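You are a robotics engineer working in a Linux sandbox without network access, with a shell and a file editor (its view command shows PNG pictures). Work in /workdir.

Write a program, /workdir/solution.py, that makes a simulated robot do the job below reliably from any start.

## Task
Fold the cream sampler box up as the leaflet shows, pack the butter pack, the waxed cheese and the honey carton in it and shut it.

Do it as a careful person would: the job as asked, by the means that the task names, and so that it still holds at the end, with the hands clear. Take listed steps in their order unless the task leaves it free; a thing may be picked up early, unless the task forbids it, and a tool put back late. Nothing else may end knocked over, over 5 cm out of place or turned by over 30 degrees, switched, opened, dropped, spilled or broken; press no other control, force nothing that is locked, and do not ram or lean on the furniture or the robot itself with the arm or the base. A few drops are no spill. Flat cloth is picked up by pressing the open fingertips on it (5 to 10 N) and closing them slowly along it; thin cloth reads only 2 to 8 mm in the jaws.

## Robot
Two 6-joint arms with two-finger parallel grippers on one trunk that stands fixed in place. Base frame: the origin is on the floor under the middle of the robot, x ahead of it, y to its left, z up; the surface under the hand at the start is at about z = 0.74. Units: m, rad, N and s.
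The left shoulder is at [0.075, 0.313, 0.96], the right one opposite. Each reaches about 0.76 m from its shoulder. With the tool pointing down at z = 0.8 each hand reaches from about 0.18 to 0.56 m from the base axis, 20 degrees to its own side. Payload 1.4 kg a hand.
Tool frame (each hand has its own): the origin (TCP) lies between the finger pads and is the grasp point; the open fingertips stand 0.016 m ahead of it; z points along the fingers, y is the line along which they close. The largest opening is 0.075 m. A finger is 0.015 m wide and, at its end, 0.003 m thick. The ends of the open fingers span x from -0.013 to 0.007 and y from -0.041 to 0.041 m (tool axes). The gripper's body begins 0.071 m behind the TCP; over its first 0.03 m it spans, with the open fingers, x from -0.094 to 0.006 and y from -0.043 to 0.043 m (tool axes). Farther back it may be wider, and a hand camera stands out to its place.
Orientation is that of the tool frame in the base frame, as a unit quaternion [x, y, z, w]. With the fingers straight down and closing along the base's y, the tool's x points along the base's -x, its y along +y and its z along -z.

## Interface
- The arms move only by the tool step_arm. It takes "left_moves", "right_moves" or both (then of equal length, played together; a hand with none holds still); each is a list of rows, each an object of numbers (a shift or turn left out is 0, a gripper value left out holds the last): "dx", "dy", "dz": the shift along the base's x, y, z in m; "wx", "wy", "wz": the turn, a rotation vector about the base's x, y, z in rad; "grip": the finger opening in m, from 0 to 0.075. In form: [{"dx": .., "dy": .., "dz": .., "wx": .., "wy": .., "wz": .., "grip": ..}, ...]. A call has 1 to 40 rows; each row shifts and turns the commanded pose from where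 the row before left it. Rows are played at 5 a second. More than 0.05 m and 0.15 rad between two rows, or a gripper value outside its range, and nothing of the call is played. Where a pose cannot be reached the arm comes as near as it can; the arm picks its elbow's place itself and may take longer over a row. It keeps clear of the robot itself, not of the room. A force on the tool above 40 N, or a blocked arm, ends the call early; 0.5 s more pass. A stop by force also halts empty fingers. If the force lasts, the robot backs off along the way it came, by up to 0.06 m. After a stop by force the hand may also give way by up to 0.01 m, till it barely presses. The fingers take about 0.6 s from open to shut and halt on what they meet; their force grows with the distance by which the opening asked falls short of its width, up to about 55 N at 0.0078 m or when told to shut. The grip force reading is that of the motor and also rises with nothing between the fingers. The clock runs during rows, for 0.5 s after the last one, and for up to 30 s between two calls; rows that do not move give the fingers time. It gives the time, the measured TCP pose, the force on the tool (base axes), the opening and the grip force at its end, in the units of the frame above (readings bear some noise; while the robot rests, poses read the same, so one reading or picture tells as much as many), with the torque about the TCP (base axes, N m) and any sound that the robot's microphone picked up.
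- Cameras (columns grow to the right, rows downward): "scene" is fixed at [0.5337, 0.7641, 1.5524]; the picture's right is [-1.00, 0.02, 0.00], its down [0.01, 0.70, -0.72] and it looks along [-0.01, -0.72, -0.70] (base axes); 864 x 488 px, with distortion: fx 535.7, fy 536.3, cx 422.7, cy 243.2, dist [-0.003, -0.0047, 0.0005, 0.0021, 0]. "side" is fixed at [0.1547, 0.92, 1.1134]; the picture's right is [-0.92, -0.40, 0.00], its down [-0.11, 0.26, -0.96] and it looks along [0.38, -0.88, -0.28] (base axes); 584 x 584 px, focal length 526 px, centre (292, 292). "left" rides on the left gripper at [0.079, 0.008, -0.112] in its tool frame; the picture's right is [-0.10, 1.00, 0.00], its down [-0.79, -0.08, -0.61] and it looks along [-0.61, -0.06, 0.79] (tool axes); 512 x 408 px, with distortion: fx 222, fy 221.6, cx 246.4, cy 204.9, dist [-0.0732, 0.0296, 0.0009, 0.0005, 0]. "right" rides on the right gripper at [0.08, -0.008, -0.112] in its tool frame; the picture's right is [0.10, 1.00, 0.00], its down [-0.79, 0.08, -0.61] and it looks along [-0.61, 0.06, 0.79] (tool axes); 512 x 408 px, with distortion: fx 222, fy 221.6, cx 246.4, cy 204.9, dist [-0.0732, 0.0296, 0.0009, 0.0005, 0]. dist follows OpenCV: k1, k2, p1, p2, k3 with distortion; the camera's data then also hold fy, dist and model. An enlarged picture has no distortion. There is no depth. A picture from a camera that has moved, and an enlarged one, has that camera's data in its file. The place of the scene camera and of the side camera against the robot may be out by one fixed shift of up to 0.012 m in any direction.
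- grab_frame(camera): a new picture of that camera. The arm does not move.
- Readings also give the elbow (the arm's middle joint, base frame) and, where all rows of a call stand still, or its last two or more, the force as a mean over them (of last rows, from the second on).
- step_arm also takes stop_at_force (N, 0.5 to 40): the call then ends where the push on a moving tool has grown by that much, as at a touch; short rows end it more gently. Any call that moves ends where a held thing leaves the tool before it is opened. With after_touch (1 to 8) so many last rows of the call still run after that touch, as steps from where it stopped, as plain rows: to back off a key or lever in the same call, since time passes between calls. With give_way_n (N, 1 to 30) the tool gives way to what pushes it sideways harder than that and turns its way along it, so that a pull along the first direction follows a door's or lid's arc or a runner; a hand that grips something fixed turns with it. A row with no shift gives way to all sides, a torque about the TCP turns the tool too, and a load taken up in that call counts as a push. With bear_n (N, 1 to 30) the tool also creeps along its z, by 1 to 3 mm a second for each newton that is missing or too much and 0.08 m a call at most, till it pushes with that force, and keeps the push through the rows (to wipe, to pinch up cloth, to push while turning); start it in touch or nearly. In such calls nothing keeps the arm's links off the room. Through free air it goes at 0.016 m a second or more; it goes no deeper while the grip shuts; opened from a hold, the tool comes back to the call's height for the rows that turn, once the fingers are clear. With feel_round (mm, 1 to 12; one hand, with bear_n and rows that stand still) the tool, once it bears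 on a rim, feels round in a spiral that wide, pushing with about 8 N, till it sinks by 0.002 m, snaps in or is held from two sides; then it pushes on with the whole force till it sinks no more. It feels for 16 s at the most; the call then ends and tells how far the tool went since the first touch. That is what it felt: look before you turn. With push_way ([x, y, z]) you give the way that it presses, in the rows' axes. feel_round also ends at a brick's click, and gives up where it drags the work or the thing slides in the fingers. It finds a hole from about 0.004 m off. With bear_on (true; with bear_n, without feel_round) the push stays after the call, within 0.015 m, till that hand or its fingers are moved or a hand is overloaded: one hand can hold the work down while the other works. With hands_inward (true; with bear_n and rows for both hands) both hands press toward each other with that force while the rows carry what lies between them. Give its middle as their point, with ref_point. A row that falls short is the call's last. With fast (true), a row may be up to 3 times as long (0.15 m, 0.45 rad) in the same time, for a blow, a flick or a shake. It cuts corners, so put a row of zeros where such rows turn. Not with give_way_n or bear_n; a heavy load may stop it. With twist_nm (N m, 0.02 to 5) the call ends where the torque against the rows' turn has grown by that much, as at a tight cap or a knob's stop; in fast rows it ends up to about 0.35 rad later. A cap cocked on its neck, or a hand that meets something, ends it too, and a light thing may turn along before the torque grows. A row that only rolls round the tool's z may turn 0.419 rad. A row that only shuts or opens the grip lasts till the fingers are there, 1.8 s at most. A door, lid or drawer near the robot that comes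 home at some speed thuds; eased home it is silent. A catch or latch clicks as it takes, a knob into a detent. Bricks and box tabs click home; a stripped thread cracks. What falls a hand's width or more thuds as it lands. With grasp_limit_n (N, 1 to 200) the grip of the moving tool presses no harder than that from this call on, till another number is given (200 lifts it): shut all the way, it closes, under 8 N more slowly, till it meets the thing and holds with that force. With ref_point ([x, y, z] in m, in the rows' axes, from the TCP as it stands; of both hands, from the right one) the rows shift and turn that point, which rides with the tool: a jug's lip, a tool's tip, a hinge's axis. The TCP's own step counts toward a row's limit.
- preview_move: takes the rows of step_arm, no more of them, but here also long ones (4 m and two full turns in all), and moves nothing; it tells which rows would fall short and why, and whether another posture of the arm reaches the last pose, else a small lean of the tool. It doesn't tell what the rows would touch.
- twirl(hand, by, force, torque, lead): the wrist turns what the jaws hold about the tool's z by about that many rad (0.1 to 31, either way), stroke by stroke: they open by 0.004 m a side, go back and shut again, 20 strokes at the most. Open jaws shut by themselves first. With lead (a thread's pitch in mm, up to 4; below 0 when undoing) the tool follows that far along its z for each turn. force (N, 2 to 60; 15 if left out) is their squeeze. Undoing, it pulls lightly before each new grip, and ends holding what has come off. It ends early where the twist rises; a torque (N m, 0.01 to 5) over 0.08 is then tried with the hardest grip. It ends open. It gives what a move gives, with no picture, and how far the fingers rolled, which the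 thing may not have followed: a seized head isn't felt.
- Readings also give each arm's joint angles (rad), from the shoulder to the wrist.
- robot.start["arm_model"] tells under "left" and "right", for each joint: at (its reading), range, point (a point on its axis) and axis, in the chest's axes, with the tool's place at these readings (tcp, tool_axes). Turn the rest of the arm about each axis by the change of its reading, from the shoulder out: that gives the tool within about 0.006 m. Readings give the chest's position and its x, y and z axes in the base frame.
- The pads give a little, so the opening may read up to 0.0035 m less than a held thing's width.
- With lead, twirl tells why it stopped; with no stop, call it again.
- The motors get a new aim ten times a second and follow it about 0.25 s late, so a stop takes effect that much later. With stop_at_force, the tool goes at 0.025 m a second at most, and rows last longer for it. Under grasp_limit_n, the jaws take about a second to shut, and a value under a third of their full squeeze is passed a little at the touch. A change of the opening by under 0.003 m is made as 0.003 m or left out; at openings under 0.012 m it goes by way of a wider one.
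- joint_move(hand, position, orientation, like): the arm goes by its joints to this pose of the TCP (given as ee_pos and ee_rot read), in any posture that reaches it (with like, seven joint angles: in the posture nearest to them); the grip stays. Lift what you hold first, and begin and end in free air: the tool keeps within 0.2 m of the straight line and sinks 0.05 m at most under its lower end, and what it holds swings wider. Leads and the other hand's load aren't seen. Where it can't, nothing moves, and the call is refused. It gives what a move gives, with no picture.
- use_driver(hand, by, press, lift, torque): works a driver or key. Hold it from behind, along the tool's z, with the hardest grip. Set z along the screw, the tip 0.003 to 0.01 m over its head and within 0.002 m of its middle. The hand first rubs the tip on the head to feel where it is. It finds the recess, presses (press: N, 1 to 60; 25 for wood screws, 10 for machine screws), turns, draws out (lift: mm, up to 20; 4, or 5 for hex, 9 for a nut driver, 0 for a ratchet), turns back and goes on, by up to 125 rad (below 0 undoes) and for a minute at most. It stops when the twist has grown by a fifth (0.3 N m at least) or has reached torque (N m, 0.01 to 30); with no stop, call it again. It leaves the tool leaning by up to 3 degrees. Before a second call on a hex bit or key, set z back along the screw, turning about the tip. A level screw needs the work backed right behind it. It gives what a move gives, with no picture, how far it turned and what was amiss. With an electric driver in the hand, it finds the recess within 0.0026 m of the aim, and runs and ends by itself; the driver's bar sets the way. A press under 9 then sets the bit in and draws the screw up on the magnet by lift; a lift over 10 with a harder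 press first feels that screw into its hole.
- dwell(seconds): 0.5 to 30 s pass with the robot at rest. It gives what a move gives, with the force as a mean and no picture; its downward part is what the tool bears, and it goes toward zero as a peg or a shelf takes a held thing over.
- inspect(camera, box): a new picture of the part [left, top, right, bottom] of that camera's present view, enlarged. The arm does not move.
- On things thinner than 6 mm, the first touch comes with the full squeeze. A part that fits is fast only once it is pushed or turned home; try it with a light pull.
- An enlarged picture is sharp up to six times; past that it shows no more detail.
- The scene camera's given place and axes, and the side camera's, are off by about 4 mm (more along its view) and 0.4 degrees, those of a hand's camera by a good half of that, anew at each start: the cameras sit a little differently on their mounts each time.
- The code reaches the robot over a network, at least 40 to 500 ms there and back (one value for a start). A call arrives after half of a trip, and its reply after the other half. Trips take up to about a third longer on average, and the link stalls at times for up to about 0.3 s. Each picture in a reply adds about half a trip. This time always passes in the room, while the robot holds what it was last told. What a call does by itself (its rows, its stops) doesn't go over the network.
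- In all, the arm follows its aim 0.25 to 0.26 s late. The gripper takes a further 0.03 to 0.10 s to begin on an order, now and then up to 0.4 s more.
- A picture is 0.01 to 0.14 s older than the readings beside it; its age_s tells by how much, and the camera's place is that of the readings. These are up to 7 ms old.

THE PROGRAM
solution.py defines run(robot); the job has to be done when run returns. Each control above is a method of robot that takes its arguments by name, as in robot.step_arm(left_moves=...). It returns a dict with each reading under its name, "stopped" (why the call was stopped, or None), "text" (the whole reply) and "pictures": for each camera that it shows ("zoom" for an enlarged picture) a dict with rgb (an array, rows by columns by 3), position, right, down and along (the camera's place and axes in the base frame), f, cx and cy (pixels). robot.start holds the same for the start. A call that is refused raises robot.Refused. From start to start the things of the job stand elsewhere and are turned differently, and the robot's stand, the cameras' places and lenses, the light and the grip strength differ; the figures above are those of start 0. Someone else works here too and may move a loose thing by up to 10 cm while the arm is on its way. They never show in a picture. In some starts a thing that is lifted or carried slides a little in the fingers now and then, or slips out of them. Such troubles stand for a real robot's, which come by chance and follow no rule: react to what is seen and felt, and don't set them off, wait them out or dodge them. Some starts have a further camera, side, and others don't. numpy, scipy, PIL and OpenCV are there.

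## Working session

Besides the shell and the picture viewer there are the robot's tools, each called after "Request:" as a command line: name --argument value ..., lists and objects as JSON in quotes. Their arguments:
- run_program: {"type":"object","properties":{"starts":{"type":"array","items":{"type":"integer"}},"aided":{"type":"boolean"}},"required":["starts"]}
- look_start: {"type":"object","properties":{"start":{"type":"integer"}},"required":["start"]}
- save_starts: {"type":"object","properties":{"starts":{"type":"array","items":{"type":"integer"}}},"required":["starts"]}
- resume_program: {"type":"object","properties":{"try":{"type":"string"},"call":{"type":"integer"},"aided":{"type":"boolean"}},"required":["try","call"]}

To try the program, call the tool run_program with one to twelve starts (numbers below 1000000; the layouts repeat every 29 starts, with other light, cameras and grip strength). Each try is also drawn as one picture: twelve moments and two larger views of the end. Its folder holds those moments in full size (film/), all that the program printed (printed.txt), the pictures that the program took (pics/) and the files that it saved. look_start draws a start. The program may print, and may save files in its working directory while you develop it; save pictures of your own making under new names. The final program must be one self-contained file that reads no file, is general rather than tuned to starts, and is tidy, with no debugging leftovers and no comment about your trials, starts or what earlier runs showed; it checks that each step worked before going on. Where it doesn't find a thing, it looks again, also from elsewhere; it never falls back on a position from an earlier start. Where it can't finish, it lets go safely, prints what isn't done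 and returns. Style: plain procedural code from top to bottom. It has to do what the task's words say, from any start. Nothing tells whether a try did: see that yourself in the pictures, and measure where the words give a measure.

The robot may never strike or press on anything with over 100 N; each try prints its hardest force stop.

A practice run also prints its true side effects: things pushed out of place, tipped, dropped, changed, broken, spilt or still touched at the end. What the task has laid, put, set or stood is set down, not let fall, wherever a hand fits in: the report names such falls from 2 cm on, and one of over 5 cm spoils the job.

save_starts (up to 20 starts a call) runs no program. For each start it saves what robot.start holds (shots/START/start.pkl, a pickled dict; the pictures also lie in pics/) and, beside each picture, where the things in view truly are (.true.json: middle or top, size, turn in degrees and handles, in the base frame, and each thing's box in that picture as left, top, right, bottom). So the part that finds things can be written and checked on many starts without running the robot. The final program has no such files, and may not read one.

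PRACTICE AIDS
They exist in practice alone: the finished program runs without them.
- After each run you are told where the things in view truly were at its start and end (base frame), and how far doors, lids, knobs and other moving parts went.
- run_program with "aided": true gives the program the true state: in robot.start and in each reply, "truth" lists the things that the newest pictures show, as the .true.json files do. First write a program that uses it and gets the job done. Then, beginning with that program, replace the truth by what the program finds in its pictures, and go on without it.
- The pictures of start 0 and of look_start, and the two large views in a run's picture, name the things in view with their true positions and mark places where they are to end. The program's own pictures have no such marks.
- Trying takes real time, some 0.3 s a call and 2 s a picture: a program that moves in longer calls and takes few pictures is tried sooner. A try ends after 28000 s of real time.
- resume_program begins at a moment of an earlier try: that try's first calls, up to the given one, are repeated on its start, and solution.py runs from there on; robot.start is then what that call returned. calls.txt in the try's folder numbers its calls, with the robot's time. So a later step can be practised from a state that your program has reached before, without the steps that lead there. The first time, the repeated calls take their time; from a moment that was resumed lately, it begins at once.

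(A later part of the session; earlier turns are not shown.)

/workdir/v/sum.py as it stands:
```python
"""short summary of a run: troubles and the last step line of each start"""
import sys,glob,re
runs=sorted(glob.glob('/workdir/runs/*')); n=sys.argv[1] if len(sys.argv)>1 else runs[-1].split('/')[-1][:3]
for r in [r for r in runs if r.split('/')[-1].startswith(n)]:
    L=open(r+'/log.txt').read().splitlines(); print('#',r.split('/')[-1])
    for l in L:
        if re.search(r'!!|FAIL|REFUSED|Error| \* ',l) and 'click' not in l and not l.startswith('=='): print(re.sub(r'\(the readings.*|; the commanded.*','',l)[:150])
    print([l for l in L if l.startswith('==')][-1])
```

```bash
cd /workdir; python v/sum.py; grep -h "near" runs/100*/log.txt | tr '\n' ';'; grep -h " cal " runs/100*/log.txt | awk 'NF>20' | cut -c1-130;  python v/sh.py - t press_wall_top | awk 'NR%4==3' | cut -c1-130
```

```text
# 100_start11
  48 !! clear_table: the butter pack is not in the fingers
  311 * prise_up:1028 stopped stopped in row 11 (right hand): the held thing left the tool
  312 * prise_up:1028 stopped stopped in row 1 (right hand): the held thing left the tool
== 21 shutting the box ok n=580 t=1097 cpu=1 [365. -54.  88.] Rfe=90 iw=91 wt=88 fw=89 Rs=90 Lfe=90 Ls=90 Rbe=90 Lbe=90 bw=88 Rw=93 Lw=95 lid=95 fl=85  but[ 5.9  3.2 19. ] wax[ 3.  57.1 19. ] hon[  4.  -56.9  19. ]
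# 100_start14
== 21 shutting the box ok n=566 t=1053 cpu=1 [375. -53.  88.] fw=89 wt=89 iw=90 Rfe=90 Lfe=90 Rs=90 Ls=90 bw=88 Rbe=90 Lbe=90 lid=94 Lw=90 Rw=92 fl=86  but[ 3.  -0.9 19. ] wax[ 5.1 55.2 19. ] hon[  3.  -56.9  19. ]
# 100_start17
  21 blank FAIL right 0.1889763779527559 48
  24 blank FAIL right 0.1780821917808219 26
  27 blank FAIL right 0.6150234741784038 131
  34 blank FAIL left 0.3138075313807531 75
  67 * drag_blank:942 stopped stopped in row 19 (left hand): the force on the tool passed its limit at 40 N 
  67 !! square_blank: stopped in row 19 (left hand): the force on the tool passed its limit at 40 N 
  352 !! fold_front: the inner wall does not go down
  570 !! pack: the honey carton is not to be seen
  613 !! pack: the honey carton is not to be seen
  656 !! pack: the honey carton is not to be seen
  699 !! pack: the honey carton is not to be seen
== 19 packing the honey carton FAILED n=703 t=1306 cpu=3 [328.  -8.  -2.] Lfe=90 Ls=89 Rs=91 Rbe=94 Rfe=90 wt=88 fw=89 bw=16 iw=91 Lbe=94 Rw=96 fl=54 Lw=93  but[ 4.9  2.2 19. ] wax[ 3.  56.1 19. ] hon[-128.9 -319.7   16. ]
# 100_start18
  73 !! survey: the waxed cheese is not to be seen
  355 * prise_up:1028 stopped stopped in row 11 (right hand): the held thing left the tool
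  545 !! pack: the waxed cheese is not in the fingers
  569 !! pack: the waxed cheese is not in its place
  583 !! pack: a finger has landed on the waxed cheese
  595 !! pack: a finger has landed on the waxed cheese
== 18 packing the waxed cheese FAILED n=600 t=1301 cpu=2 [338. -67.   5.] Rfe=90 wt=88 fw=89 iw=91 Rs=90 Lfe=90 Rbe=95 bw=17 Ls=92 Lbe=95 Rw=97 Lw=97 fl=56  but[ 5.2  2.6 19. ] wax[  2.8 135.3  16. ] hon[  67.1 -334.1   16. ]
# 100_start19
  74 !! survey: the waxed cheese is not to be seen
  146 !! survey: the waxed cheese is not to be seen
  218 !! survey: the waxed cheese is not to be seen
  290 !! survey: the waxed cheese is not to be seen
== 0 finding the box and the things FAILED n=294 t=478 cpu=15 [348. 102.  19.]  
# 100_start8
  309 * prise_up:1028 stopped stopped in row 11 (right hand): the held thing left the tool
  520 !! pack: the right hand cannot reach there
  535 !! pack: the right hand cannot reach there
  550 !! pack: the right hand cannot reach there
  565 !! pack: the right hand cannot reach there
== 19 packing the honey carton FAILED n=570 t=1112 cpu=3 [334.  -3.   0.] Rw=97 Rbe=94 fl=52 bw=16 Rfe=90 Rs=90 Lw=98 Lbe=94 fw=89 Ls=89 wt=88 iw=91 Lfe=90  but[ 5.  5. 19.] wax[ 3. 59. 19.] hon[ 215. -495.   16.]
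  near 180.0 far 732.0;  near 219.0 far 765.0;  near 141.0 far 663.0;  near 228.0 far 765.0;  near 288.0 far 798.0;  127 cal [1.8 2.  1.3 1.6 4.  2.2 2.3 1.2 2.1 1.8 1.8 1.4 3.2 2.2 2.5 2. ] gauge [-2.2  3.4  0.8]
  109 cal [2.  2.  1.4 1.4 2.8 2.1 1.7 1.  2.  2.7 2.4 1.1 2.2 2.  2.2 2.3] gauge [-12.7   5.2   0.1]
  111 cal [3.5 4.6 2.7 4.  2.4 2.3 2.2 1.6 1.7 2.7 1.4 1.8 3.1 2.1 2.8] gauge [1.1 6.  1.1]
  106 cal [1.2 1.5 0.6 1.8 2.3 1.6 1.8 1.3 1.2 1.5 1.2 1.6 2.4 2.3 1.7 1.3] gauge [-6.3 -6.6 -1.1]
  170 cal [1.4 1.9 1.  1.9 2.7 1.8 2.3 1.  1.6 1.9 1.5 1.7 2.9 2.4 2.5 1.2 2.1 2.2 1.7 1.5 2.3 2.1 2.8 1.1] gauge [-3.7 -5.8 -0.6]
  107 cal [1.3 2.4 0.9 1.  0.9 1.4 0.9 1.9 1.4 2.  0.8 0.3 1.2 1.1 1.1 1.5] gauge [-13.   -3.5  -0.9]
  179 cal [1.2 2.2 0.9 1.  0.8 1.4 1.  1.9 1.2 1.9 0.9 0.4 1.1 1.1 1.  1.5 1.2 1.6 0.7 0.3 1.4 1.3 1.1 1.1] gauge [-12.8  -3.4  -0
  251 cal [1.1 2.2 0.9 1.1 0.7 1.4 1.1 1.9 1.1 1.8 0.9 0.5 0.9 1.1 1.  1.5 1.2 1.6 0.7 0.3 1.3 1.2 1.  1.1 1.1 1.8 0.6 0.4 1.3 1.2
  135 cal [3.6 2.  3.  3.  3.4 1.7 2.7 2.9 1.6 2.9 2.1 3.  2.5 2.5 2.8 2.6] gauge [9.1 0.  0.3]
380 press_wall_top:1216 R[-57.8 0.9 53.3] e[-0.7 -0.9 2.2] F[-0.4 0.7 24.5] w0.0 box [0.9 -3.] 0 iw=90 wt=89
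349 press_wall_top:1216 R[-54.9 2.7 53.4] e[-3.6 -2.7 2.1] F[0.5 -0.3 25.2] w0.0 box [-1.3 -2.6] -1 wt=90 iw=89
405 press_wall_top:1216 R[-57.1 1.3 56.3] e[-1.4 -1.3 -0.8] F[0.3 1. 25.6] w0.0 box [0.6 -1.5] 0 wt=90 iw=89
426 press_wall_top:1216 R[-57.2 0.4 52.6] e[-1.3 -0.4 2.9] F[0.3 -0.7 24.5] w0.0 box [0.7 -1.4] 0 wt=89 iw=90
383 press_wall_top:1215 R[-59.7 0.1 76.5] e[1.2 -0.1 -3.] F[0. -1.2 1.1] w0.0 box [-0.6 -2.4] 0
```

```bash
cd /workdir; python v/sh.py 100_start19 | head -12 | cut -c1-160; ls runs/100_start19/pics/*.png | head -26 | xargs -n1 basename | tr '\n' ' '; python v/sh.py 100_start18 | grep -n "waxed\|butter\|== [012] \|near" | cut -c1-150; python v/sh.py 100_start17 | head -28 | cut -c1-150
```

```text
# 100_start19
  35 cal [1.7 2.5 0.9 0.9 1.2 1.2 1.1 1.9] gauge [-13.5  -3.4  -0.8]
  74 !! survey: the waxed cheese is not to be seen
  107 cal [1.3 2.4 0.9 1.  0.9 1.4 0.9 1.9 1.4 2.  0.8 0.3 1.2 1.1 1.1 1.5] gauge [-13.   -3.5  -0.9]
  146 !! survey: the waxed cheese is not to be seen
  179 cal [1.2 2.2 0.9 1.  0.8 1.4 1.  1.9 1.2 1.9 0.9 0.4 1.1 1.1 1.  1.5 1.2 1.6 0.7 0.3 1.4 1.3 1.1 1.1] gauge [-12.8  -3.4  -0.9]
  218 !! survey: the waxed cheese is not to be seen
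  251 cal [1.1 2.2 0.9 1.1 0.7 1.4 1.1 1.9 1.1 1.8 0.9 0.5 0.9 1.1 1.  1.5 1.2 1.6 0.7 0.3 1.3 1.2 1.  1.1 1.1 1.8 0.6 0.4 1.3 1.2 1.1 1.4] gauge [-12.8  -3.5  
  290 !! survey: the waxed cheese is not to be seen
== 0 finding the box and the things FAILED n=294 t=478 cpu=15 [348. 102.  19.]  
000_left.png 000_right.png 000_scene.png 000_side.png 011_left.png 015_left.png 018_left.png 023_right.png 027_right.png 031_right.png 035_right.png 040_left.png 044_left.png 048_left.png 053_right.png 058_left.png 063_right.png 068_left.png 073_right.png 078_left.png 083_right.png 088_left.png 093_right.png 101_left.png 105_left.png 108_left.png 3:  73 !! survey: the waxed cheese is not to be seen
5:  near 228.0 far 765.0
6:  113 butter [487.2 230.9  11. ] err [ 3.5 -2.4] -1
7:  113 waxed  [474.4 141.4   0.7] err [-4.3  2. ] 3
9:== 0 finding the box and the things ok n=113 t=196 cpu=6 [388. -47.  17.]  
10:  117 butter [489.  230.8  10.6] err [ 5.3 -2.5] -1
11:  126 waxed  [481.4 139.2 -18.4] err [ 2.7 -0.2] -1
12:== 1 making room ok n=132 t=244 cpu=1 [388. -47.  17.]  
15:== 2 laying the box square ok n=144 t=269 cpu=1 [345.   2.   3.]  
65:  526 butter [477.8 419.4  -0.8] err [ 3.5 -0.9] -1
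67:== 17 packing the butter pack ok n=536 t=1175 cpu=1 [330.   2.   1.] Rfe=90 wt=88 fw=89 iw=91 Rs=90 Lfe=90 Rbe=95 bw=16 Ls=90 Lbe=95 Rw=97 Lw=97 fl
69:  542 waxed  [362.7 419.6   1.6] err [2.4 0.4] -3
70:  545 !! pack: the waxed cheese is not in the fingers
72:  559 waxed  [316.4 365.1   1.6] err [ 2.1 -0.1] -3
74:  569 !! pack: the waxed cheese is not in its place
76:  582 waxed  [326.   63.8   8.2] err [0.7 1.5] 0
77:  583 !! pack: a finger has landed on the waxed cheese
79:  594 waxed  [326.3  63.4  -0.5] err [1.  1.1] 7
80:  595 !! pack: a finger has landed on the waxed cheese
81:== 18 packing the waxed cheese FAILED n=600 t=1301 cpu=2 [338. -67.   5.] Rfe=90 wt=88 fw=89 iw=91 Rs=90 Lfe=90 Rbe=95 bw=17 Ls=92 Lbe=95 Rw=97 Lw=
# 100_start17
  21 blank FAIL right 0.1889763779527559 48
  24 blank FAIL right 0.1780821917808219 26
  27 blank FAIL right 0.6150234741784038 131
  34 blank FAIL left 0.3138075313807531 75
  34 cal [1.9 8.5 3.  2.6 1.8 2.5 2.2 1.8] gauge [3.8 7.2 0.9]
  34 cal [1.9 3.  2.6 1.7 2.6 1.8 1.1] gauge [1.1 7.2 1.1]
  near 141.0 far 663.0
  41 butter [502.9 117.7  66.9] err [-10.2   2.5] 4
  41 waxed  [273.  140.8   2.8] err [-6.1 -1.5] -7
  41 honey  [ 246.  -371.8   47. ] err [ 3.8 -6. ] 10
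== 0 finding the box and the things ok n=41 t=65 cpu=4 [ 347. -151.  -23.]  
  45 waxed  [274.6 137.3  -1.2] err [-4.5 -4.9] 4
  54 butter [511.  111.1  64.6] err [-2.1 -4.1] 2
== 1 making room ok n=60 t=108 cpu=1 [ 347. -151.  -23.]  
  63 box l ok 1.00/218 [ 346.2 -147.9  338.1] err [-1.9 -4.2  0. ] 
  67 * drag_blank:942 stopped stopped in row 19 (left hand): the force on the tool passed its limit at 40 N (the readings are from after the stop); th
  67 !! square_blank: stopped in row 19 (left hand): the force on the tool passed its limit at 40 N (the readings are from after the stop); the comman
  76 box l ok 1.00/197 [325.5 -32.  357.5] err [-5.6 -8.2  0.4] 
  85 box l ok 1.00/207 [332.9  -0.1 358.7] err [-5.2 -3.3  0.6] 
== 2 laying the box square ok n=85 t=158 cpu=1 [337.  -4.  -3.]  
  111 cal [3.5 4.6 2.7 4.  2.4 2.3 2.2 1.6 1.7 2.7 1.4 1.8 3.1 2.1 2.8] gauge [1.1 6.  1.1]
== 3 measuring the box ok n=111 t=207 cpu=2 [337.  -4.  -3.]  
  114 box l ok 1.00/208 [334.7   3.  358. ] err [-3.4  1.  -0.1] Rs=3/-0
  125 box l ok 1.00/206 [336.6   7.3 357.6] err [-2.5 -0.7 -0.5] Rs=26/18
  150 box r ok 0.95/184 [338.5   8.6 357.9] err [-0.6  0.6 -0.2] Rs=90/88
== 4 the right side ok n=150 t=298 cpu=1 [338.   2.  -3.] Rs=88 Rbe=-13 Rfe=-13 
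  153 box r ok 0.93/190 [338.3   7.9 358.1] err [-0.8 -0.1  0. ] Ls=3/0
```

```bash
cd /workdir && ls && cat v/parts/2_see.py
```

```text
pics
runs
shots
solution.py
start0
v
w
# ---------------------------------------------------------------- the box as a chain of panels

def band(u0, v0, u1, v1):
    return [(u0, -v0), (u1, -v1), (u1, v1), (u0, v0)]


def mirrored(outline, along, side):
    return [(along * u, side * v) for u, v in outline]


def list_panels():
    """For each panel of the blank: its parent, a point of its crease, the way into it, and its outlines."""
    wall = [(-63, 101.5), (63, 101.5), (63, 152), (-63, 152)]
    ear = [(63, 104), (121.3, 104), (121.3, 139.5), (102, 150.1), (63, 150.1)]
    wing = [(124, 97.3), (125.7, 105), (131.8, 114.1), (140.9, 122.1), (155, 131.4), (170, 139.3), (215.8, 139.3),
            (231.8, 97.3)]
    tab = [(-171.5, 39), (-174.5, 40), (-174.5, 71), (-171.5, 72)]
    panels = {'floor': (None, ZERO, U, [band(-66.5, 101.5, 66.5, 101.5)]),
              'front wall': ('floor', -66.5 * U, -U, [band(-66.5, 101.5, -117.5, 101.5)]),
              'wall top': ('front wall', -117.5 * U, -U, [band(-117.5, 98.5, -124.3, 98.5)]),
              'inner wall': ('wall top', -124.3 * U, -U, [band(-124.3, 98.5, -171.5, 95.5), tab, mirrored(tab, 1, -1)]),
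              'back wall': ('floor', 66.5 * U, U, [band(66.5, 101, 117.8, 101)]),
              'lid': ('back wall', 117.8 * U, U, [band(117.8, 97.3, 240, 97.3)]),
              'flap': ('lid', 240 * U, U, [band(240, 92, 281.5, 80)])}
    for name, side in SIGN.items():
        panels[name + ' side'] = ('floor', side * 101.5 * V, side * V, [mirrored(wall, 1, side)])
        panels[name + ' front ear'] = (name + ' side', -63 * U, -U, [mirrored(ear, -1, side)])
        panels[name + ' back ear'] = (name + ' side', 63 * U, U, [mirrored(ear, 1, side)])
        panels[name + ' wing'] = ('lid', side * 97.3 * V, side * V, [mirrored(wing, 1, side)])
    return panels


def list_rim():
    """Points along all outlines in the middle of the card, with their outward directions, panels and outlines."""
    rim = []
    outlines = [(number, np.c_[outline, np.full(len(outline), 1.5)])
                for number, panel in enumerate(PANELS.values()) for outline in panel[3]]
    for piece, (number, corners) in enumerate(outlines):
        for first, second in zip(corners, np.roll(corners, -1, 0)):
            length = np.linalg.norm(second - first)
            outward = np.cross(second - first, UP) / length
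            outward *= np.sign(outward @ (first - corners.mean(0)))
            count = max(int(length / 4), 1)
            rim += [(first + (second - first) * (i + 0.5) / count, outward, number, piece) for i in range(count)]
    points, outward, panel, piece = map(np.array, zip(*rim))
    return Record(points=points, outward=outward, panel=panel, piece=piece, outlines=outlines)


PANELS = list_panels()
CREASES = list(PANELS)[1:]
RIM = list_rim()


def place_panels(box, creases):
    """Turn and shift of each panel in the room; and for each crease a point, its axis and the panels it carries."""
    turns, shifts, hinges = {'floor': yaw(box[2])}, {'floor': np.r_[box[:2], 0]}, {}
    for number, name in enumerate(CREASES, 1):
        parent, point, inward, _ = PANELS[name]
        point, axis = point + 1.5 * UP, np.cross(inward, UP)
        fold = rotation(axis * np.radians(creases[name]))
        turns[name] = turns[parent] @ fold
        shifts[name] = shifts[parent] + turns[parent] @ (point - fold @ point)
        hinges[name] = (turns[parent] @ point + shifts[parent], turns[parent] @ axis, [])
        while name != 'floor':
            hinges[name][2].append(number)
            name = PANELS[name][0]
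    return np.array(list(turns.values())), np.array(list(shifts.values())), hinges


def panel_corners(box, creases):
    turns, shifts, _ = place_panels(box, creases)
    return [corners @ turns[number].T + shifts[number] for number, corners in RIM.outlines]


def box_height():
    return max(40, np.vstack(panel_corners(S.box, S.creases))[:, 2].max())


# ---------------------------------------------------------------- pictures of the hand cameras

APEX = np.array([4.7, 0, 15])
CELL = 3
PLAN_ORIGIN = np.array([0, -630])
PLAN = np.dstack([*np.meshgrid(np.arange(0, 930, CELL), np.arange(-630, 630, CELL)), np.zeros((420, 310))])


def picture(hand):
    """A picture without distortion, its colours scaled by those of the red table, and how the camera sits."""
    shot = S.robot.grab_frame(camera=hand)['pictures'][hand]
    lens = np.array([[shot['f'], 0, shot['cx']], [0, shot.get('fy', shot['f']), shot['cy']], [0, 0, 1]])
    even = np.array([[shot['f'], 0, shot['cx']], [0, shot['f'], shot['cy']], [0, 0, 1]])
    image = cv2.undistort(shot['rgb'], lens, np.array(shot.get('dist', np.zeros(5)), float), None, even)
    red, green, blue = cv2.split(cv2.GaussianBlur(image.astype(np.float32), (0, 0), 0.8) + 1)
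    warm, pale = green / red, blue / green
    reddish = (warm > 0.42) & (warm < 0.68) & (pale > 0.74) & (red > 35)
    if reddish.sum() > 5000:
        S.tint[hand] = (0.56 / np.median(warm[reddish]), 0.875 / np.median(pale[reddish]), np.median(red[reddish]))
    warm, pale, bright = warm * S.tint[hand][0], pale * S.tint[hand][1], red / S.tint[hand][2]
    eye, axes = camera_place(shot)
    turn = axes @ S.mount[hand][1].T
    view = Record(hand=hand, angles=motor_angles(hand, (eye - turn @ S.mount[hand][0], turn)),
                  focal=shot['f'], centre=even[:2, 2], mount=S.mount[hand],
                  green=cv2.GaussianBlur(image[..., 1].astype(np.float32), (0, 0), 0.6),
                  warm=warm, pale=pale, bright=bright,
                  table=(warm > 0.42) & (warm < 0.66) & (pale > 0.76) & (bright > 0.25),
                  card=(warm > 0.76) & (pale > 0.68) & (bright > 0.85))
    view.eye, view.axes = camera_pose(view, S.errors[hand])
    view.apex = find_apex(view)
    return view


def camera_pose(view, errors):
    tcp, turn, _ = tool_pose(view.hand, view.angles, errors)
    return tcp + turn @ (view.mount[0] + errors[18:21]), turn @ rotation(errors[21:24]) @ view.mount[1]


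def look(hand, eye, target, roll=0):
    """Take a picture with the fingertips at `eye` and `target` well in view."""
    back = eye - target
    level = np.linalg.norm(back[:2]) + 1e-6
    turn = lean(np.r_[back[:2], 0] / level, np.degrees(np.arctan2(level, back[2])), yaw(roll) @ DOWN)
    travel(hand, way(eye, turn @ rotation(V * np.radians(9)), 0))
    move(hand, 2 * WAIT)
    return picture(hand)


def project(view, points):
    local = (points - view.eye) @ view.axes
    return view.focal * local[..., :2] / np.maximum(local[..., 2:], 5) + view.centre


def on_level(view, pixels, height=0):
    rays = np.c_[(pixels - view.centre) / view.focal, np.ones(len(pixels))] @ view.axes.T
    return view.eye + rays * (height - view.eye[2]) / np.minimum(rays[:, 2:], -1e-3)


def sample(image, pixels):
    pixels = pixels.astype(np.float32)
    return cv2.remap(image.astype(np.float32), pixels[..., 0], pixels[..., 1], cv2.INTER_LINEAR)


def find_apex(view):
    """The pixel where the shut fingers end, or None where the background hides it."""
    left, top = np.int32(view.focal * apex_direction(view, IDEAL) + view.centre) - (11, 11)
    window = np.s_[top:top + 26, left:left + 23]
    rows, columns = np.nonzero((view.warm[window] > 0.72) & (view.bright[window] < 0.8))
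    if len(rows) < 10 or rows.min() == 0 or np.ptp(columns[rows < rows.min() + 4]) > 9:
        return None
    return np.array([left + columns[rows < rows.min() + 4].mean(), top + rows.min()])


def apex_direction(view, errors):
    local = (APEX - view.mount[0] - errors[18:21]) @ rotation(errors[21:24]) @ view.mount[1]
    return local[:2] / local[2]


def evidence(view):
    """1 where card is seen against the table, -1 where the table itself is seen, and 0 elsewhere."""
    table = cv2.morphologyEx(view.table.astype(np.uint8), cv2.MORPH_OPEN, np.ones((5, 5)))
    inside = np.zeros_like(table)
    if table.any():
        cv2.fillConvexPoly(inside, cv2.convexHull(cv2.findNonZero(table)), 1)
    ahead = on_level(view, np.indices(table.shape)[::-1].reshape(2, -1).T)[:, 0].reshape(table.shape)
    return (view.card & (inside > 0) & (ahead > S.near) & (ahead < S.far)).astype(np.float32) - view.table


def shadow(eye, box, creases):
    """The part of the plan of the table that the box hides from a camera."""
    hidden = np.zeros(PLAN.shape[:2], np.uint8)
    for corners in panel_corners(box, creases):
        spots = eye[:2] + (corners[:, :2] - eye[:2]) * eye[2] / np.maximum(eye[2] - corners[:, 2:], 20)
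        cv2.fillConvexPoly(hidden, np.int32((spots - PLAN_ORIGIN) / CELL * 8), 1, shift=3)
    return hidden


def match_outline(view, plan, headings, scope):
    """For each heading, the place within `scope` of the last one where the box's outline fits best; best first."""
    matches, border = [], scope // CELL
    padded = np.pad(plan, border)
    for heading in headings:
        hidden = shadow(view.eye, np.r_[S.box[:2], heading], S.creases).astype(np.float32)
        pattern = hidden - 0.9 * cv2.GaussianBlur(hidden, (0, 0), 4)
        _, score, _, place = cv2.minMaxLoc(cv2.matchTemplate(padded, pattern, cv2.TM_CCORR))
        matches.append((score, np.r_[S.box[:2] + (np.array(place) - border) * CELL, heading]))
    return [box for _, box in sorted(matches, key=lambda match: -match[0])]


def match_creases(view, plan, loose):
    """Set each loose crease to the angle, near the expected one, that best explains what is hidden."""
    expected = dict(S.creases)
    for name in 2 * list(loose):
        S.creases[name] = max(np.r_[expected[name], -15 * name.endswith('ear'):125:5], key=lambda angle: (
            plan[shadow(view.eye, S.box, {**S.creases, name: angle}) > 0].sum() - 0.6 * abs(angle - expected[name])))


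def outline_in_picture(view, turns, shifts):
    """The rim points that stand out against the background: panels, places, pixels and outward directions."""
    turn = turns[RIM.panel]
    points = np.einsum('nij,nj->ni', turn, RIM.points) + shifts[RIM.panel]
    outward = np.einsum('nij,nj->ni', turn, RIM.outward)
    face = turn[:, :, 2] * np.sign(np.sum(turn[:, :, 2] * (view.eye - points), 1))[:, None]
    ahead = (points - view.eye) @ view.axes[:, 2] > 40
    covered = np.zeros(view.green.shape, np.uint8)
    faces = project(view, np.array([points + 1.5 * face, points - 1.5 * face]))
    for piece in range(len(RIM.outlines)):
        corners = faces[:, ahead & (RIM.piece == piece)].reshape(-1, 2)
        if len(corners) > 4:
            cv2.fillConvexPoly(covered, cv2.convexHull(np.int32(corners * 8)), 1, shift=3)
    outer = face * np.where(np.sum(outward * (view.eye - points), 1) > 0, -1, 1)[:, None]
    points = points + 1.5 * outer
    pixels = project(view, points)
    along = project(view, points + np.cross(outward, face)) - pixels
    length = np.linalg.norm(along, axis=1) + 1e-9
    normal = along[:, ::-1] * [1, -1] / length[:, None]
    normal *= np.sign(np.sum(normal * (project(view, points + outward + outer) - pixels), 1))[:, None]
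    free = sample(covered, np.array([pixels + 2.5 * normal, pixels + 4 * normal])).max(0) == 0
    keep = ahead & free & (pixels > 3).all(1) & (pixels < np.array(covered.shape[::-1]) - 4).all(1)
    return RIM.panel[keep], points[keep], pixels[keep], normal[keep], np.minimum(length[keep], 1)


def find_edges(view, pixels, normal, scope):
    """How far along each normal the nearest step from card to table lies, and whether there is one."""
    steps = np.arange(-scope - 3, scope + 4)
    line = pixels[:, None] + normal[:, None] * steps[:, None]
    green = sample(view.green, line)
    fall = green[:, 1:-3] - green[:, 3:-1]
    before, peak, after = fall[:, :-2], fall[:, 1:-1], fall[:, 2:]
    edge = ((sample(view.table, line)[:, 6:] > 0.5) & (sample(view.card, line)[:, :-6] > 0.5)
            & (peak >= np.maximum(before, after)) & (peak > 12))
    offset = steps[3:-3] + 0.25 + 0.5 * (before - after) / np.minimum(before - 2 * peak + after, -1e-3)
    nearest = np.arange(len(pixels)), np.argmin(np.where(edge, abs(steps[3:-3]), 1e3), 1)
    return np.where(edge[nearest], offset[nearest], 0), edge[nearest]


def fit_outline(view, seen, box, creases, spread, scopes):
    """Fit the camera's pose, the box's place and its creases to the edges in a picture, each within its spread."""
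    change, fitted = np.zeros(9 + len(CREASES)), Record(**vars(view))
    for scope in scopes:
        fitted.eye, fitted.axes = view.eye + change[:3], rotation(change[3:6]) @ view.axes
        fitted.box = box + change[6:9]
        fitted.creases = {name: creases[name] + more for name, more in zip(CREASES, change[9:])}
        turns, shifts, hinges = place_panels(fitted.box, fitted.creases)
        panel, points, pixels, normal, length = outline_in_picture(fitted, turns, shifts)
        if len(points) < 20:
            return Record(share=0, count=0)
        offset, found = find_edges(view, pixels, normal, scope)
        depth = (points - fitted.eye) @ fitted.axes[:, 2:]
        slope = np.c_[normal * view.focal, -np.sum(normal * (pixels - view.centre), 1)] / depth @ fitted.axes.T
        hinged = [(np.r_[fitted.box[:2], 0], UP, range(len(PANELS)))] + [hinges[name] for name in CREASES]
        jacobian = np.c_[-slope, np.cross(slope, points - fitted.eye), slope[:, :2], np.radians(np.array(
            [np.cross(points - point, slope) @ axis * np.isin(panel, moved) for point, axis, moved in hinged]).T)]
        noise = max(scope / 3, 1)
        weight = found * length / (noise ** 2 + offset ** 2)
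        fitted.information = jacobian.T @ (jacobian * weight[:, None])
        change = change + np.linalg.solve(fitted.information + np.diag(spread ** -2.0),
                                          jacobian.T @ (weight * offset) - change / spread ** 2)
    telling = (abs(sample(seen, np.array([pixels - 3 * normal, pixels + 3 * normal]))) > 0.5).all(0)
    fitted.count = np.sum(found & (abs(offset) < 1.5))
    fitted.share = fitted.count / max(np.sum(telling | found), 1)
    return fitted


def locate_blank(view, headings, scope):
    """The camera's pose against the flat blank, found with the arm's errors still unknown; or None."""
    seen = evidence(view)
    spread = np.r_[[12] * 3, [0.06] * 3, [1e-4] * (3 + len(CREASES))]
    boxes = match_outline(view, sample(seen, project(view, PLAN)), headings, scope)[:5] if scope else [S.box]
    fits = [fit_outline(view, seen, box, S.creases, spread, (40, 40, 30, 30, 20, 20, 12, 12, 8, 6, 4, 3, 3, 3))
            for box in boxes]
    best = max(fits, key=lambda fit: fit.count)
    return best if best.share > 0.85 and best.count > 60 else None


def locate_box(view, loose=()):
    """Take the box's place and its creases from a picture; tell whether it was found."""
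    seen = evidence(view)
    plan = sample(seen, project(view, PLAN))
    before = S.box, dict(S.creases)
    S.box = match_outline(view, plan, S.box[2] + np.arange(-36, 37, 4), 130)[0]
    match_creases(view, plan, loose)
    sprung = [name for name in CREASES if S.creases[name] > 8 and name not in ('wall top', 'inner wall')]
    spread = np.r_[[0.7] * 3, [0.002] * 3, 10, 10, 4,
                   [12 if name in loose else 4.5 if name in sprung else 0.5 for name in CREASES]]
    fit = fit_outline(view, seen, S.box, S.creases, spread, (12, 12, 8, 8, 6, 4, 3, 3, 3))
    found = fit.share > 0.7 and fit.count > 50
    S.box, S.creases = (fit.box, fit.creases) if found else before
    return found


# ---------------------------------------------------------------- the things to be packed

def block(length, breadth):
    return np.array([(x * length / 2, y * breadth / 2, z) for x in (-1, 1) for y in (-1, 1) for z in (0, 32)])


WHEEL = np.array([radius * swing(U, V, angle) + z * UP for angle in range(0, 360, 15)
                  for radius, z in ((24, 0), (27.5, 8), (27.5, 24), (24, 32))])
# Shape, the width that is gripped, the turn that leaves it alike, the grip force, and its ratio of green to red.
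ITEMS = {'butter pack': Record(shape=block(80, 46), width=46, period=180, force=12, warm=(0.8, 1.2)),
         'waxed cheese': Record(shape=WHEEL, width=55, period=15, force=12, warm=(0, 0.4)),
         'honey carton': Record(shape=block(54, 54), width=54, period=90, force=20, warm=(0.5, 0.86))}


def item_corners(name, place):
    return ITEMS[name].shape @ yaw(place[2]).T + np.r_[place[:2], 0]


def coloured(view, name):
    """The pixels that are as red, or as yellow, as a thing."""
    return (view.warm < 0.4 if name == 'waxed cheese' else (view.warm > 0.42) & (view.pale < 0.68)) & (view.bright > 0.3)


def item_patches(view, name):
    """Outlines, in pixels, of the patches on the table that have a thing's colour and about its size."""
    low, high = ITEMS[name].warm
    _, patches, sizes, _ = cv2.connectedComponentsWithStats(coloured(view, name).astype(np.uint8))
    for number in np.flatnonzero(sizes[1:, cv2.CC_STAT_AREA] > 80) + 1:
        outline = cv2.convexHull(cv2.findNonZero(np.uint8(patches == number)))[:, 0].astype(float)
        ground = on_level(view, outline, 32)
        middle = (ground.min(0) + ground.max(0)) / 2
        tone, area = np.percentile(view.warm[patches == number], 80), cv2.contourArea(np.float32(ground[:, :2]))
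        if S.near < middle[0] < 750 and abs(middle[1]) < 620 and low < tone < high and 1200 < area < 9000:
            yield outline, middle


def locate_item(view, name):
    """Place and heading of a thing that is wholly in view, and by how much its shape misses; or None."""
    directions = np.array([swing(U, V, angle)[:2] for angle in range(0, 360, 15)]).T
    fits = []
    for outline, middle in item_patches(view, name):
        extent = (outline @ directions).max(0) + 0.2
        scale = np.linalg.norm(middle - view.eye) / view.focal
        for heading in range(0, ITEMS[name].period, 45):
            fit = least_squares(lambda place: scale * (
                (project(view, item_corners(name, place)) @ directions).max(0) - extent), np.r_[middle[:2], heading])
            fits.append((fit.x, np.sqrt(np.mean(fit.fun ** 2))))
    return min((fit for fit in fits if fit[1] < 3), key=lambda fit: fit[1], default=None)
```

```bash
cd /workdir && cat v/parts/3_prepare.py
```

```text
# ---------------------------------------------------------------- learning the arms and the table

MIDDLE = 53 * U
ASIDE = {'left': 390, 'right': 335}
# Places of the left fingertips, and the hand's roll, for pictures of the flat blank; the right hand mirrors them.
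FIRST_LOOKS = [((310, 80, 280), 0), ((340, 260, 210), 0), ((400, 140, 190), -75), ((310, 150, 160), 35)]
SECOND_LOOKS = [((340, -20, 90), 0), ((350, 170, 130), 0), ((330, 90, 120), -125), ((420, 130, 110), -20)]


def find_blank():
    """Look for the flat blank all over the table, with either hand."""
    for hand, eye, target in (('left', (310, 80, 280), (410, 0, 0)), ('right', (310, -80, 280), (410, 0, 0)),
                              ('left', (300, 150, 300), (480, 100, 0)), ('right', (300, -150, 300), (480, -100, 0))):
        stand_by(OTHER[hand])
        S.box = np.array([450.0, 0, 0])
        fit = locate_blank(look(hand, np.array(eye), np.array(target)), range(0, 360, 6), 330)
        if fit and fit.count > 120:
            S.box = fit.box
            return
    raise Trouble('the flat box is not to be seen')


def calibrate(rounds):
    """The arms' errors and the blank's last place that explain the camera poses seen, and each pose's miss."""
    play_of_joints = np.diag(np.r_[[0.6] * 3, [0.002] * 3] ** -2)
    sightings = []
    for number, fits in enumerate(rounds):
        for fit in fits:
            edges = 3 * fit.information[:6, :6] + 1e-6 * np.eye(6)
            weight = np.linalg.cholesky(np.linalg.inv(np.linalg.inv(edges) + np.linalg.inv(play_of_joints))).T
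            sightings.append((number, fit, weight))

    def misses(values):
        errors, boxes = dict(zip(HANDS, USUAL + values[:48].reshape(2, 24) * SPREAD)), values[48:].reshape(-1, 3)
        rows = []
        for number, fit, weight in sightings:
            eye, axes = camera_pose(fit, errors[fit.hand])
            back = yaw(fit.box[2] - boxes[number, 2])
            eye = back @ (eye - np.r_[boxes[number, :2], 0]) + np.r_[fit.box[:2], 0]
            rows.append(weight @ np.r_[eye - fit.eye, rotation_vector(back @ axes @ fit.axes.T)])
        ends = [fit.focal * apex_direction(fit, errors[fit.hand]) + fit.centre - fit.apex
                for _, fit, _ in sightings if fit.apex is not None]
        return np.r_[np.ravel(rows), np.ravel(ends) / 2, values[:48]]

    start = np.r_[np.ravel([(S.errors[hand] - USUAL) / SPREAD for hand in HANDS]),
                  np.ravel([fits[0].box for fits in rounds])]
    result = least_squares(misses, start, method='lm', ftol=1e-4)
    return (dict(zip(HANDS, USUAL + result.x[:48].reshape(2, 24) * SPREAD)), result.x[-3:],
            np.linalg.norm(result.fun[:6 * len(sightings)].reshape(-1, 6), axis=1))


def picture_blank(looks):
    """Picture the flat blank from several poses of each hand, and fit the camera's pose to each picture."""
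    fits = []
    for hand, some in (('left', looks[:2]), ('right', looks), ('left', looks[2:])):
        stand_by(OTHER[hand])
        for eye, roll in some:
            target = np.clip(to_room(MIDDLE), (300, -80, 0), (450, 80, 0))
            view = look(hand, np.array(eye) * (1, SIGN[hand], 1), target, SIGN[hand] * roll)
            fit = locate_blank(view, (), 0) or locate_blank(view, S.box[2] + np.arange(-24, 25, 6), 130)
            fits += [fit] if fit else []
    if min(sum(fit.hand == hand for fit in fits) for hand in HANDS) < 3:
        raise Trouble('the flat box is not seen well enough')
    return fits


def learn_arms(looks):
    """Learn from pictures how the arms truly stand. One that disagrees is left out; if more do, all are dropped."""
    rounds = S.rounds + [picture_blank(looks)]
    for _ in range(2):
        errors, box, misses = calibrate(rounds)
        if misses.max() < 7:
            S.errors, S.box, S.rounds = errors, box, rounds
            for hand in HANDS:
                aim_at_motors(hand, S.aim[hand].angles, 0)
            return
        worst = sum(rounds, [])[misses.argmax()]
        rounds = [[fit for fit in fits if fit is not worst] for fits in rounds]
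    S.rounds = []
    raise Trouble('the pictures of the flat box do not agree')


def refine_arms():
    learn_arms(SECOND_LOOKS if S.rounds else FIRST_LOOKS + SECOND_LOOKS)


def map_table():
    """Find where the table is, how near its edge comes and where the room on it ends."""
    views = [look_aside(hand) for hand in HANDS] + [Record(**vars(fit)) for fit in S.rounds[-1]]
    S.free = np.zeros(PLAN.shape[:2], np.uint8)
    for view in views:
        view.eye, view.axes = camera_pose(view, S.errors[view.hand])
        S.free |= (sample(view.table, project(view, PLAN)) > 0.9) & (np.linalg.norm(PLAN - view.eye, axis=2) < 700)
    S.free = cv2.morphologyEx(S.free, cv2.MORPH_OPEN, np.ones((5, 5)))
    ahead = PLAN[0, :, 0]
    S.near = ahead[np.argmax(S.free.sum(0) > 60)]
    for name in ITEMS:
        places = [place for place in (locate_item(view, name) for view in views) if place]
        S.items[name] = min(places, key=lambda place: place[1])[0] if places else search_item(name)
        cv2.circle(S.free, np.int32((S.items[name][:2] - PLAN_ORIGIN) / CELL), 75 // CELL, 1, -1)
    S.free |= cv2.dilate(shadow(1e5 * UP, S.box, S.creases), np.ones((9, 9)))
    blocked = (S.free[abs(PLAN[:, 0, 1]) < 250] == 0).sum(0) > 12
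    S.far = ahead[np.argmax((blocked & (ahead > 550)) | (ahead > 850))]


def survey():
    find_blank()
    learn_arms(FIRST_LOOKS)
    map_table()


# ---------------------------------------------------------------- handling the things

def look_aside(hand, side=320):
    stand_by(OTHER[hand])
    return look(hand, np.array([300, SIGN[hand] * min(side, 380), 290]), np.array([400, SIGN[hand] * side, 0]))


def search_item(name):
    """Look over the table from one place after another until a thing is found."""
    for side in (320, 150, 450, 0):
        for hand in HANDS:
            place = locate_item(look_aside(hand, side), name)
            if place:
                return place[0]
    raise Trouble(f'the {name} is not to be seen')


def hand_for(place):
    return min(HANDS, key=lambda hand: np.linalg.norm(place[:2] - S.arm[hand].points[0, :2]))


def grip_cost(hand, name, heading):
    """How ill a heading of the hand suits a thing: the reach it lacks, and how near a finger comes to others."""
    middle = np.r_[S.items[name][:2], 0]
    cost = out_of_reach(hand, middle + 10 * UP, yaw(heading) @ DOWN) + abs(heading) / 30
    for neighbour in ITEMS.keys() - {name}:
        outline = cv2.convexHull(np.float32(item_corners(neighbour, S.items[neighbour])[:, :2]))
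        for side in (-42, 42):
            finger = middle + yaw(heading) @ (5, side, 0)
            cost += 3 * max(0, 14 + cv2.pointPolygonTest(outline, tuple(finger[:2]), True))
    return cost


def grip_headings(name):
    period = ITEMS[name].period
    return [heading for heading in wrap(S.items[name][2], period) + period * np.arange(-10, 11) if abs(heading) < 150]


def hover_over(name):
    """Hold an open hand just over a thing, until a picture from there finds it in place; give hand and heading."""
    for _ in range(4):
        hand, last = hand_for(S.items[name]), S.items[name][:2]
        heading = min(grip_headings(name), key=lambda angle: grip_cost(hand, name, angle))
        stand_by(OTHER[hand])
        travel(hand, way(np.r_[last, 70], yaw(heading) @ DOWN, 75))
        move(hand, 2 * WAIT)
        place = locate_item(picture(hand), name)
        S.items[name] = place[0] if place else search_item(name)
        twist = wrap(S.items[name][2] - heading, ITEMS[name].period)
        if place and np.linalg.norm(S.items[name][:2] - last) < 12 and abs(twist) < 8:
            return hand, heading + twist
    raise Trouble(f'the {name} is not seen clearly')


def fetch(hand, name, heading, end, final):
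    """Grip a thing and carry it low over the table, till it hangs over `end` with the hand at a final heading."""
    item, start = ITEMS[name], np.r_[S.items[name][:2], 10]
    move(hand, [way(start + 40 * UP, yaw(heading) @ DOWN), way(start + 10 * UP)] + 2 * WAIT, step=7)
    if fingertip(hand)[2] > 28:
        raise Trouble(f'a finger has landed on the {name}')
    move(hand, [way(start)] + WAIT, step=7)
    turn = tool_pose(hand, S.aim[hand].angles, S.errors[hand])[1]
    move(hand, [way(turn=turn, grip=0)] + 5 * WAIT, grasp_limit_n=item.force)
    if abs(width(hand) - item.width) > 6:
        raise Trouble(f'the {name} is not in the fingers')
    S.carrying = True
    line = np.linspace(start, end, 20)[:, :2]
    crowded = any(np.linalg.norm(line - S.items[other][:2], axis=1).min() < 95 for other in ITEMS.keys() - {name})
    lift = (42 if crowded else 12) * UP
    move(hand, [way(start + lift), way(end + lift, yaw(final - heading) @ turn)], step=20)


def put_down(hand, name):
    """Open the fingers off a thing that stands where the hand is, and rise."""
    if abs(width(hand) - ITEMS[name].width) > 6:
        raise Trouble(f'the {name} has slipped out')
    S.carrying, aim = False, S.aim[hand]
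    point = aim.tcp + aim.turn @ TIP
    move(hand, [way(grip=min(width(hand) + 16, 75))] + 3 * WAIT + [way(point + 70 * UP)], step=15, grasp_limit_n=200)
    S.items[name] = np.r_[point[:2], np.degrees(np.arctan2(-aim.turn[0, 1], aim.turn[1, 1]))]


def parking_place(name, hand):
    """The nearest spot beside the work that is bare table and clear of the other things."""
    bare = S.free > cv2.dilate(shadow(1e5 * UP, S.box, S.creases), np.ones((11, 11)))
    room = cv2.distanceTransform(np.uint8(bare), cv2.DIST_L2, 5) * CELL
    side, ahead = SIGN[hand] * PLAN[..., 1], PLAN[..., 0]
    cost = (np.maximum(side - ASIDE[hand] - 30, 4 * (ASIDE[hand] + 30 - side)) + 4 * np.maximum(0, 45 - room)
            + 0.1 * np.linalg.norm(PLAN[..., :2] - S.items[name][:2], axis=2) + np.maximum(0, abs(ahead - 385) - 95))
    for neighbour in ITEMS.keys() - {name}:
        cost += 3 * np.maximum(0, 115 - np.linalg.norm(PLAN[..., :2] - S.items[neighbour][:2], axis=2))
    return PLAN[np.unravel_index(cost.argmin(), cost.shape)]


def park(name):
    """Set a thing down beside the work, square to the table."""
    hand, heading = hover_over(name)
    end = parking_place(name, hand) + 10 * UP
    fetch(hand, name, heading, end, 0)
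    move(hand, [way(end + 8 * UP), way(end, push=-UP)] + WAIT, step=6)
    put_down(hand, name)


def in_the_way(name):
    place = S.items[name]
    hand = hand_for(place)
    return (SIGN[hand] * place[1] < ASIDE[hand]
            or min(out_of_reach(hand, np.r_[place[:2], 10], yaw(angle) @ DOWN) for angle in grip_headings(name)) > 2)


def clear_table():
    """Move the things out of the room that folding and turning the box takes, the outermost first."""
    for name in sorted(ITEMS, key=lambda name: -abs(S.items[name][1])):
        if in_the_way(name):
            park(name)


# ---------------------------------------------------------------- moving the box

def watch_box(hand, loose=(), target=MIDDLE, height=250):
    """Find the box, and the angles of its loose creases, from above; failing that, from other places."""
    for hand, side, rise in ((hand, 50, 0), (OTHER[hand], 70, 30), (hand, 170, 40), (OTHER[hand], 170, 40)):
        stand_by(OTHER[hand])
        middle = to_room(target)
        eye = np.array([np.clip(middle[0] - 20, 300, 370), middle[1] + SIGN[hand] * side, height + rise])
        view = look(hand, eye, middle)
        if locate_box(view, loose):
            return view
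    raise Trouble('the box is not to be seen')


def lengthwise():
    """The box's place with the lid pointing away from the robot and the floor on the table."""
    return np.array([max(min(335, S.far - 300), S.near + 55, 310), 0, 0])


def drag_blank(shift, angle):
    """Press two fingertips on the flat blank, far apart and over the table, shift its middle and turn it about that."""
    middle, force = to_room(MIDDLE), 6
    card = cv2.morphologyEx(shadow(1e5 * UP, S.box, S.creases), cv2.MORPH_CLOSE, np.ones((3, 3)))
    spots = PLAN[cv2.erode(card, np.ones((11, 11))) > 0]

    def carried(points, part):
        return middle + part * shift + (points - middle) @ yaw(part * angle).T + 3 * UP

    strokes = {}
    for hand in HANDS:
        cost = np.linalg.norm(carried(spots, 0.5) - carried(middle, 0.5) - SIGN[hand] * 165 * V, axis=1)
        for place in (carried(spots, 0), carried(spots, 1)):
            cost += 5 * np.maximum(0, max(S.near + 20, 260) - place[:, 0])
            cost += 2 * np.maximum(0, np.linalg.norm((place - S.arm[hand].points[0])[:, :2], axis=1) - 470)
        spot = spots[cost.argmin()]
        strokes[hand] = []
        for part in np.linspace(0, 1, 9):
            ahead = carried(spot, part + 0.01) - carried(spot, part)
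            strokes[hand].append(way(carried(spot, part), push=force * (0.6 * ahead / np.linalg.norm(ahead) - UP)))
        travel(hand, way(carried(spot, 0) + 15 * UP, lean(SIGN[hand] * V, 10, DOWN), 0))
    move('left', *([way(strokes[hand][0].point, push=-force * UP)] for hand in HANDS), step=5)
    move('left', *(strokes[hand] + 2 * WAIT for hand in HANDS), step=14)
    move('left', *([way(push=-force * UP), way(push=ZERO), way(strokes[hand][-1].point + 50 * UP)] for hand in HANDS))
    S.box = np.r_[(middle + shift - yaw(S.box[2] + angle) @ MIDDLE)[:2], S.box[2] + angle]


def square_blank():
    """Slide the flat blank, stroke by stroke, until it lies lengthwise before the robot."""
    for _ in range(12):
        watch_box('left')
        shift, angle = np.r_[lengthwise()[:2], 0] + MIDDLE - to_room(MIDDLE), -wrap(S.box[2])
        if np.linalg.norm(shift) < 12 and abs(angle) < 4:
            return
        drag_blank(shift, np.clip(angle, -55, 55) if np.linalg.norm(shift) < 70 or abs(angle) < 25 else 0)
    raise Trouble('the flat box does not come to its place')
```

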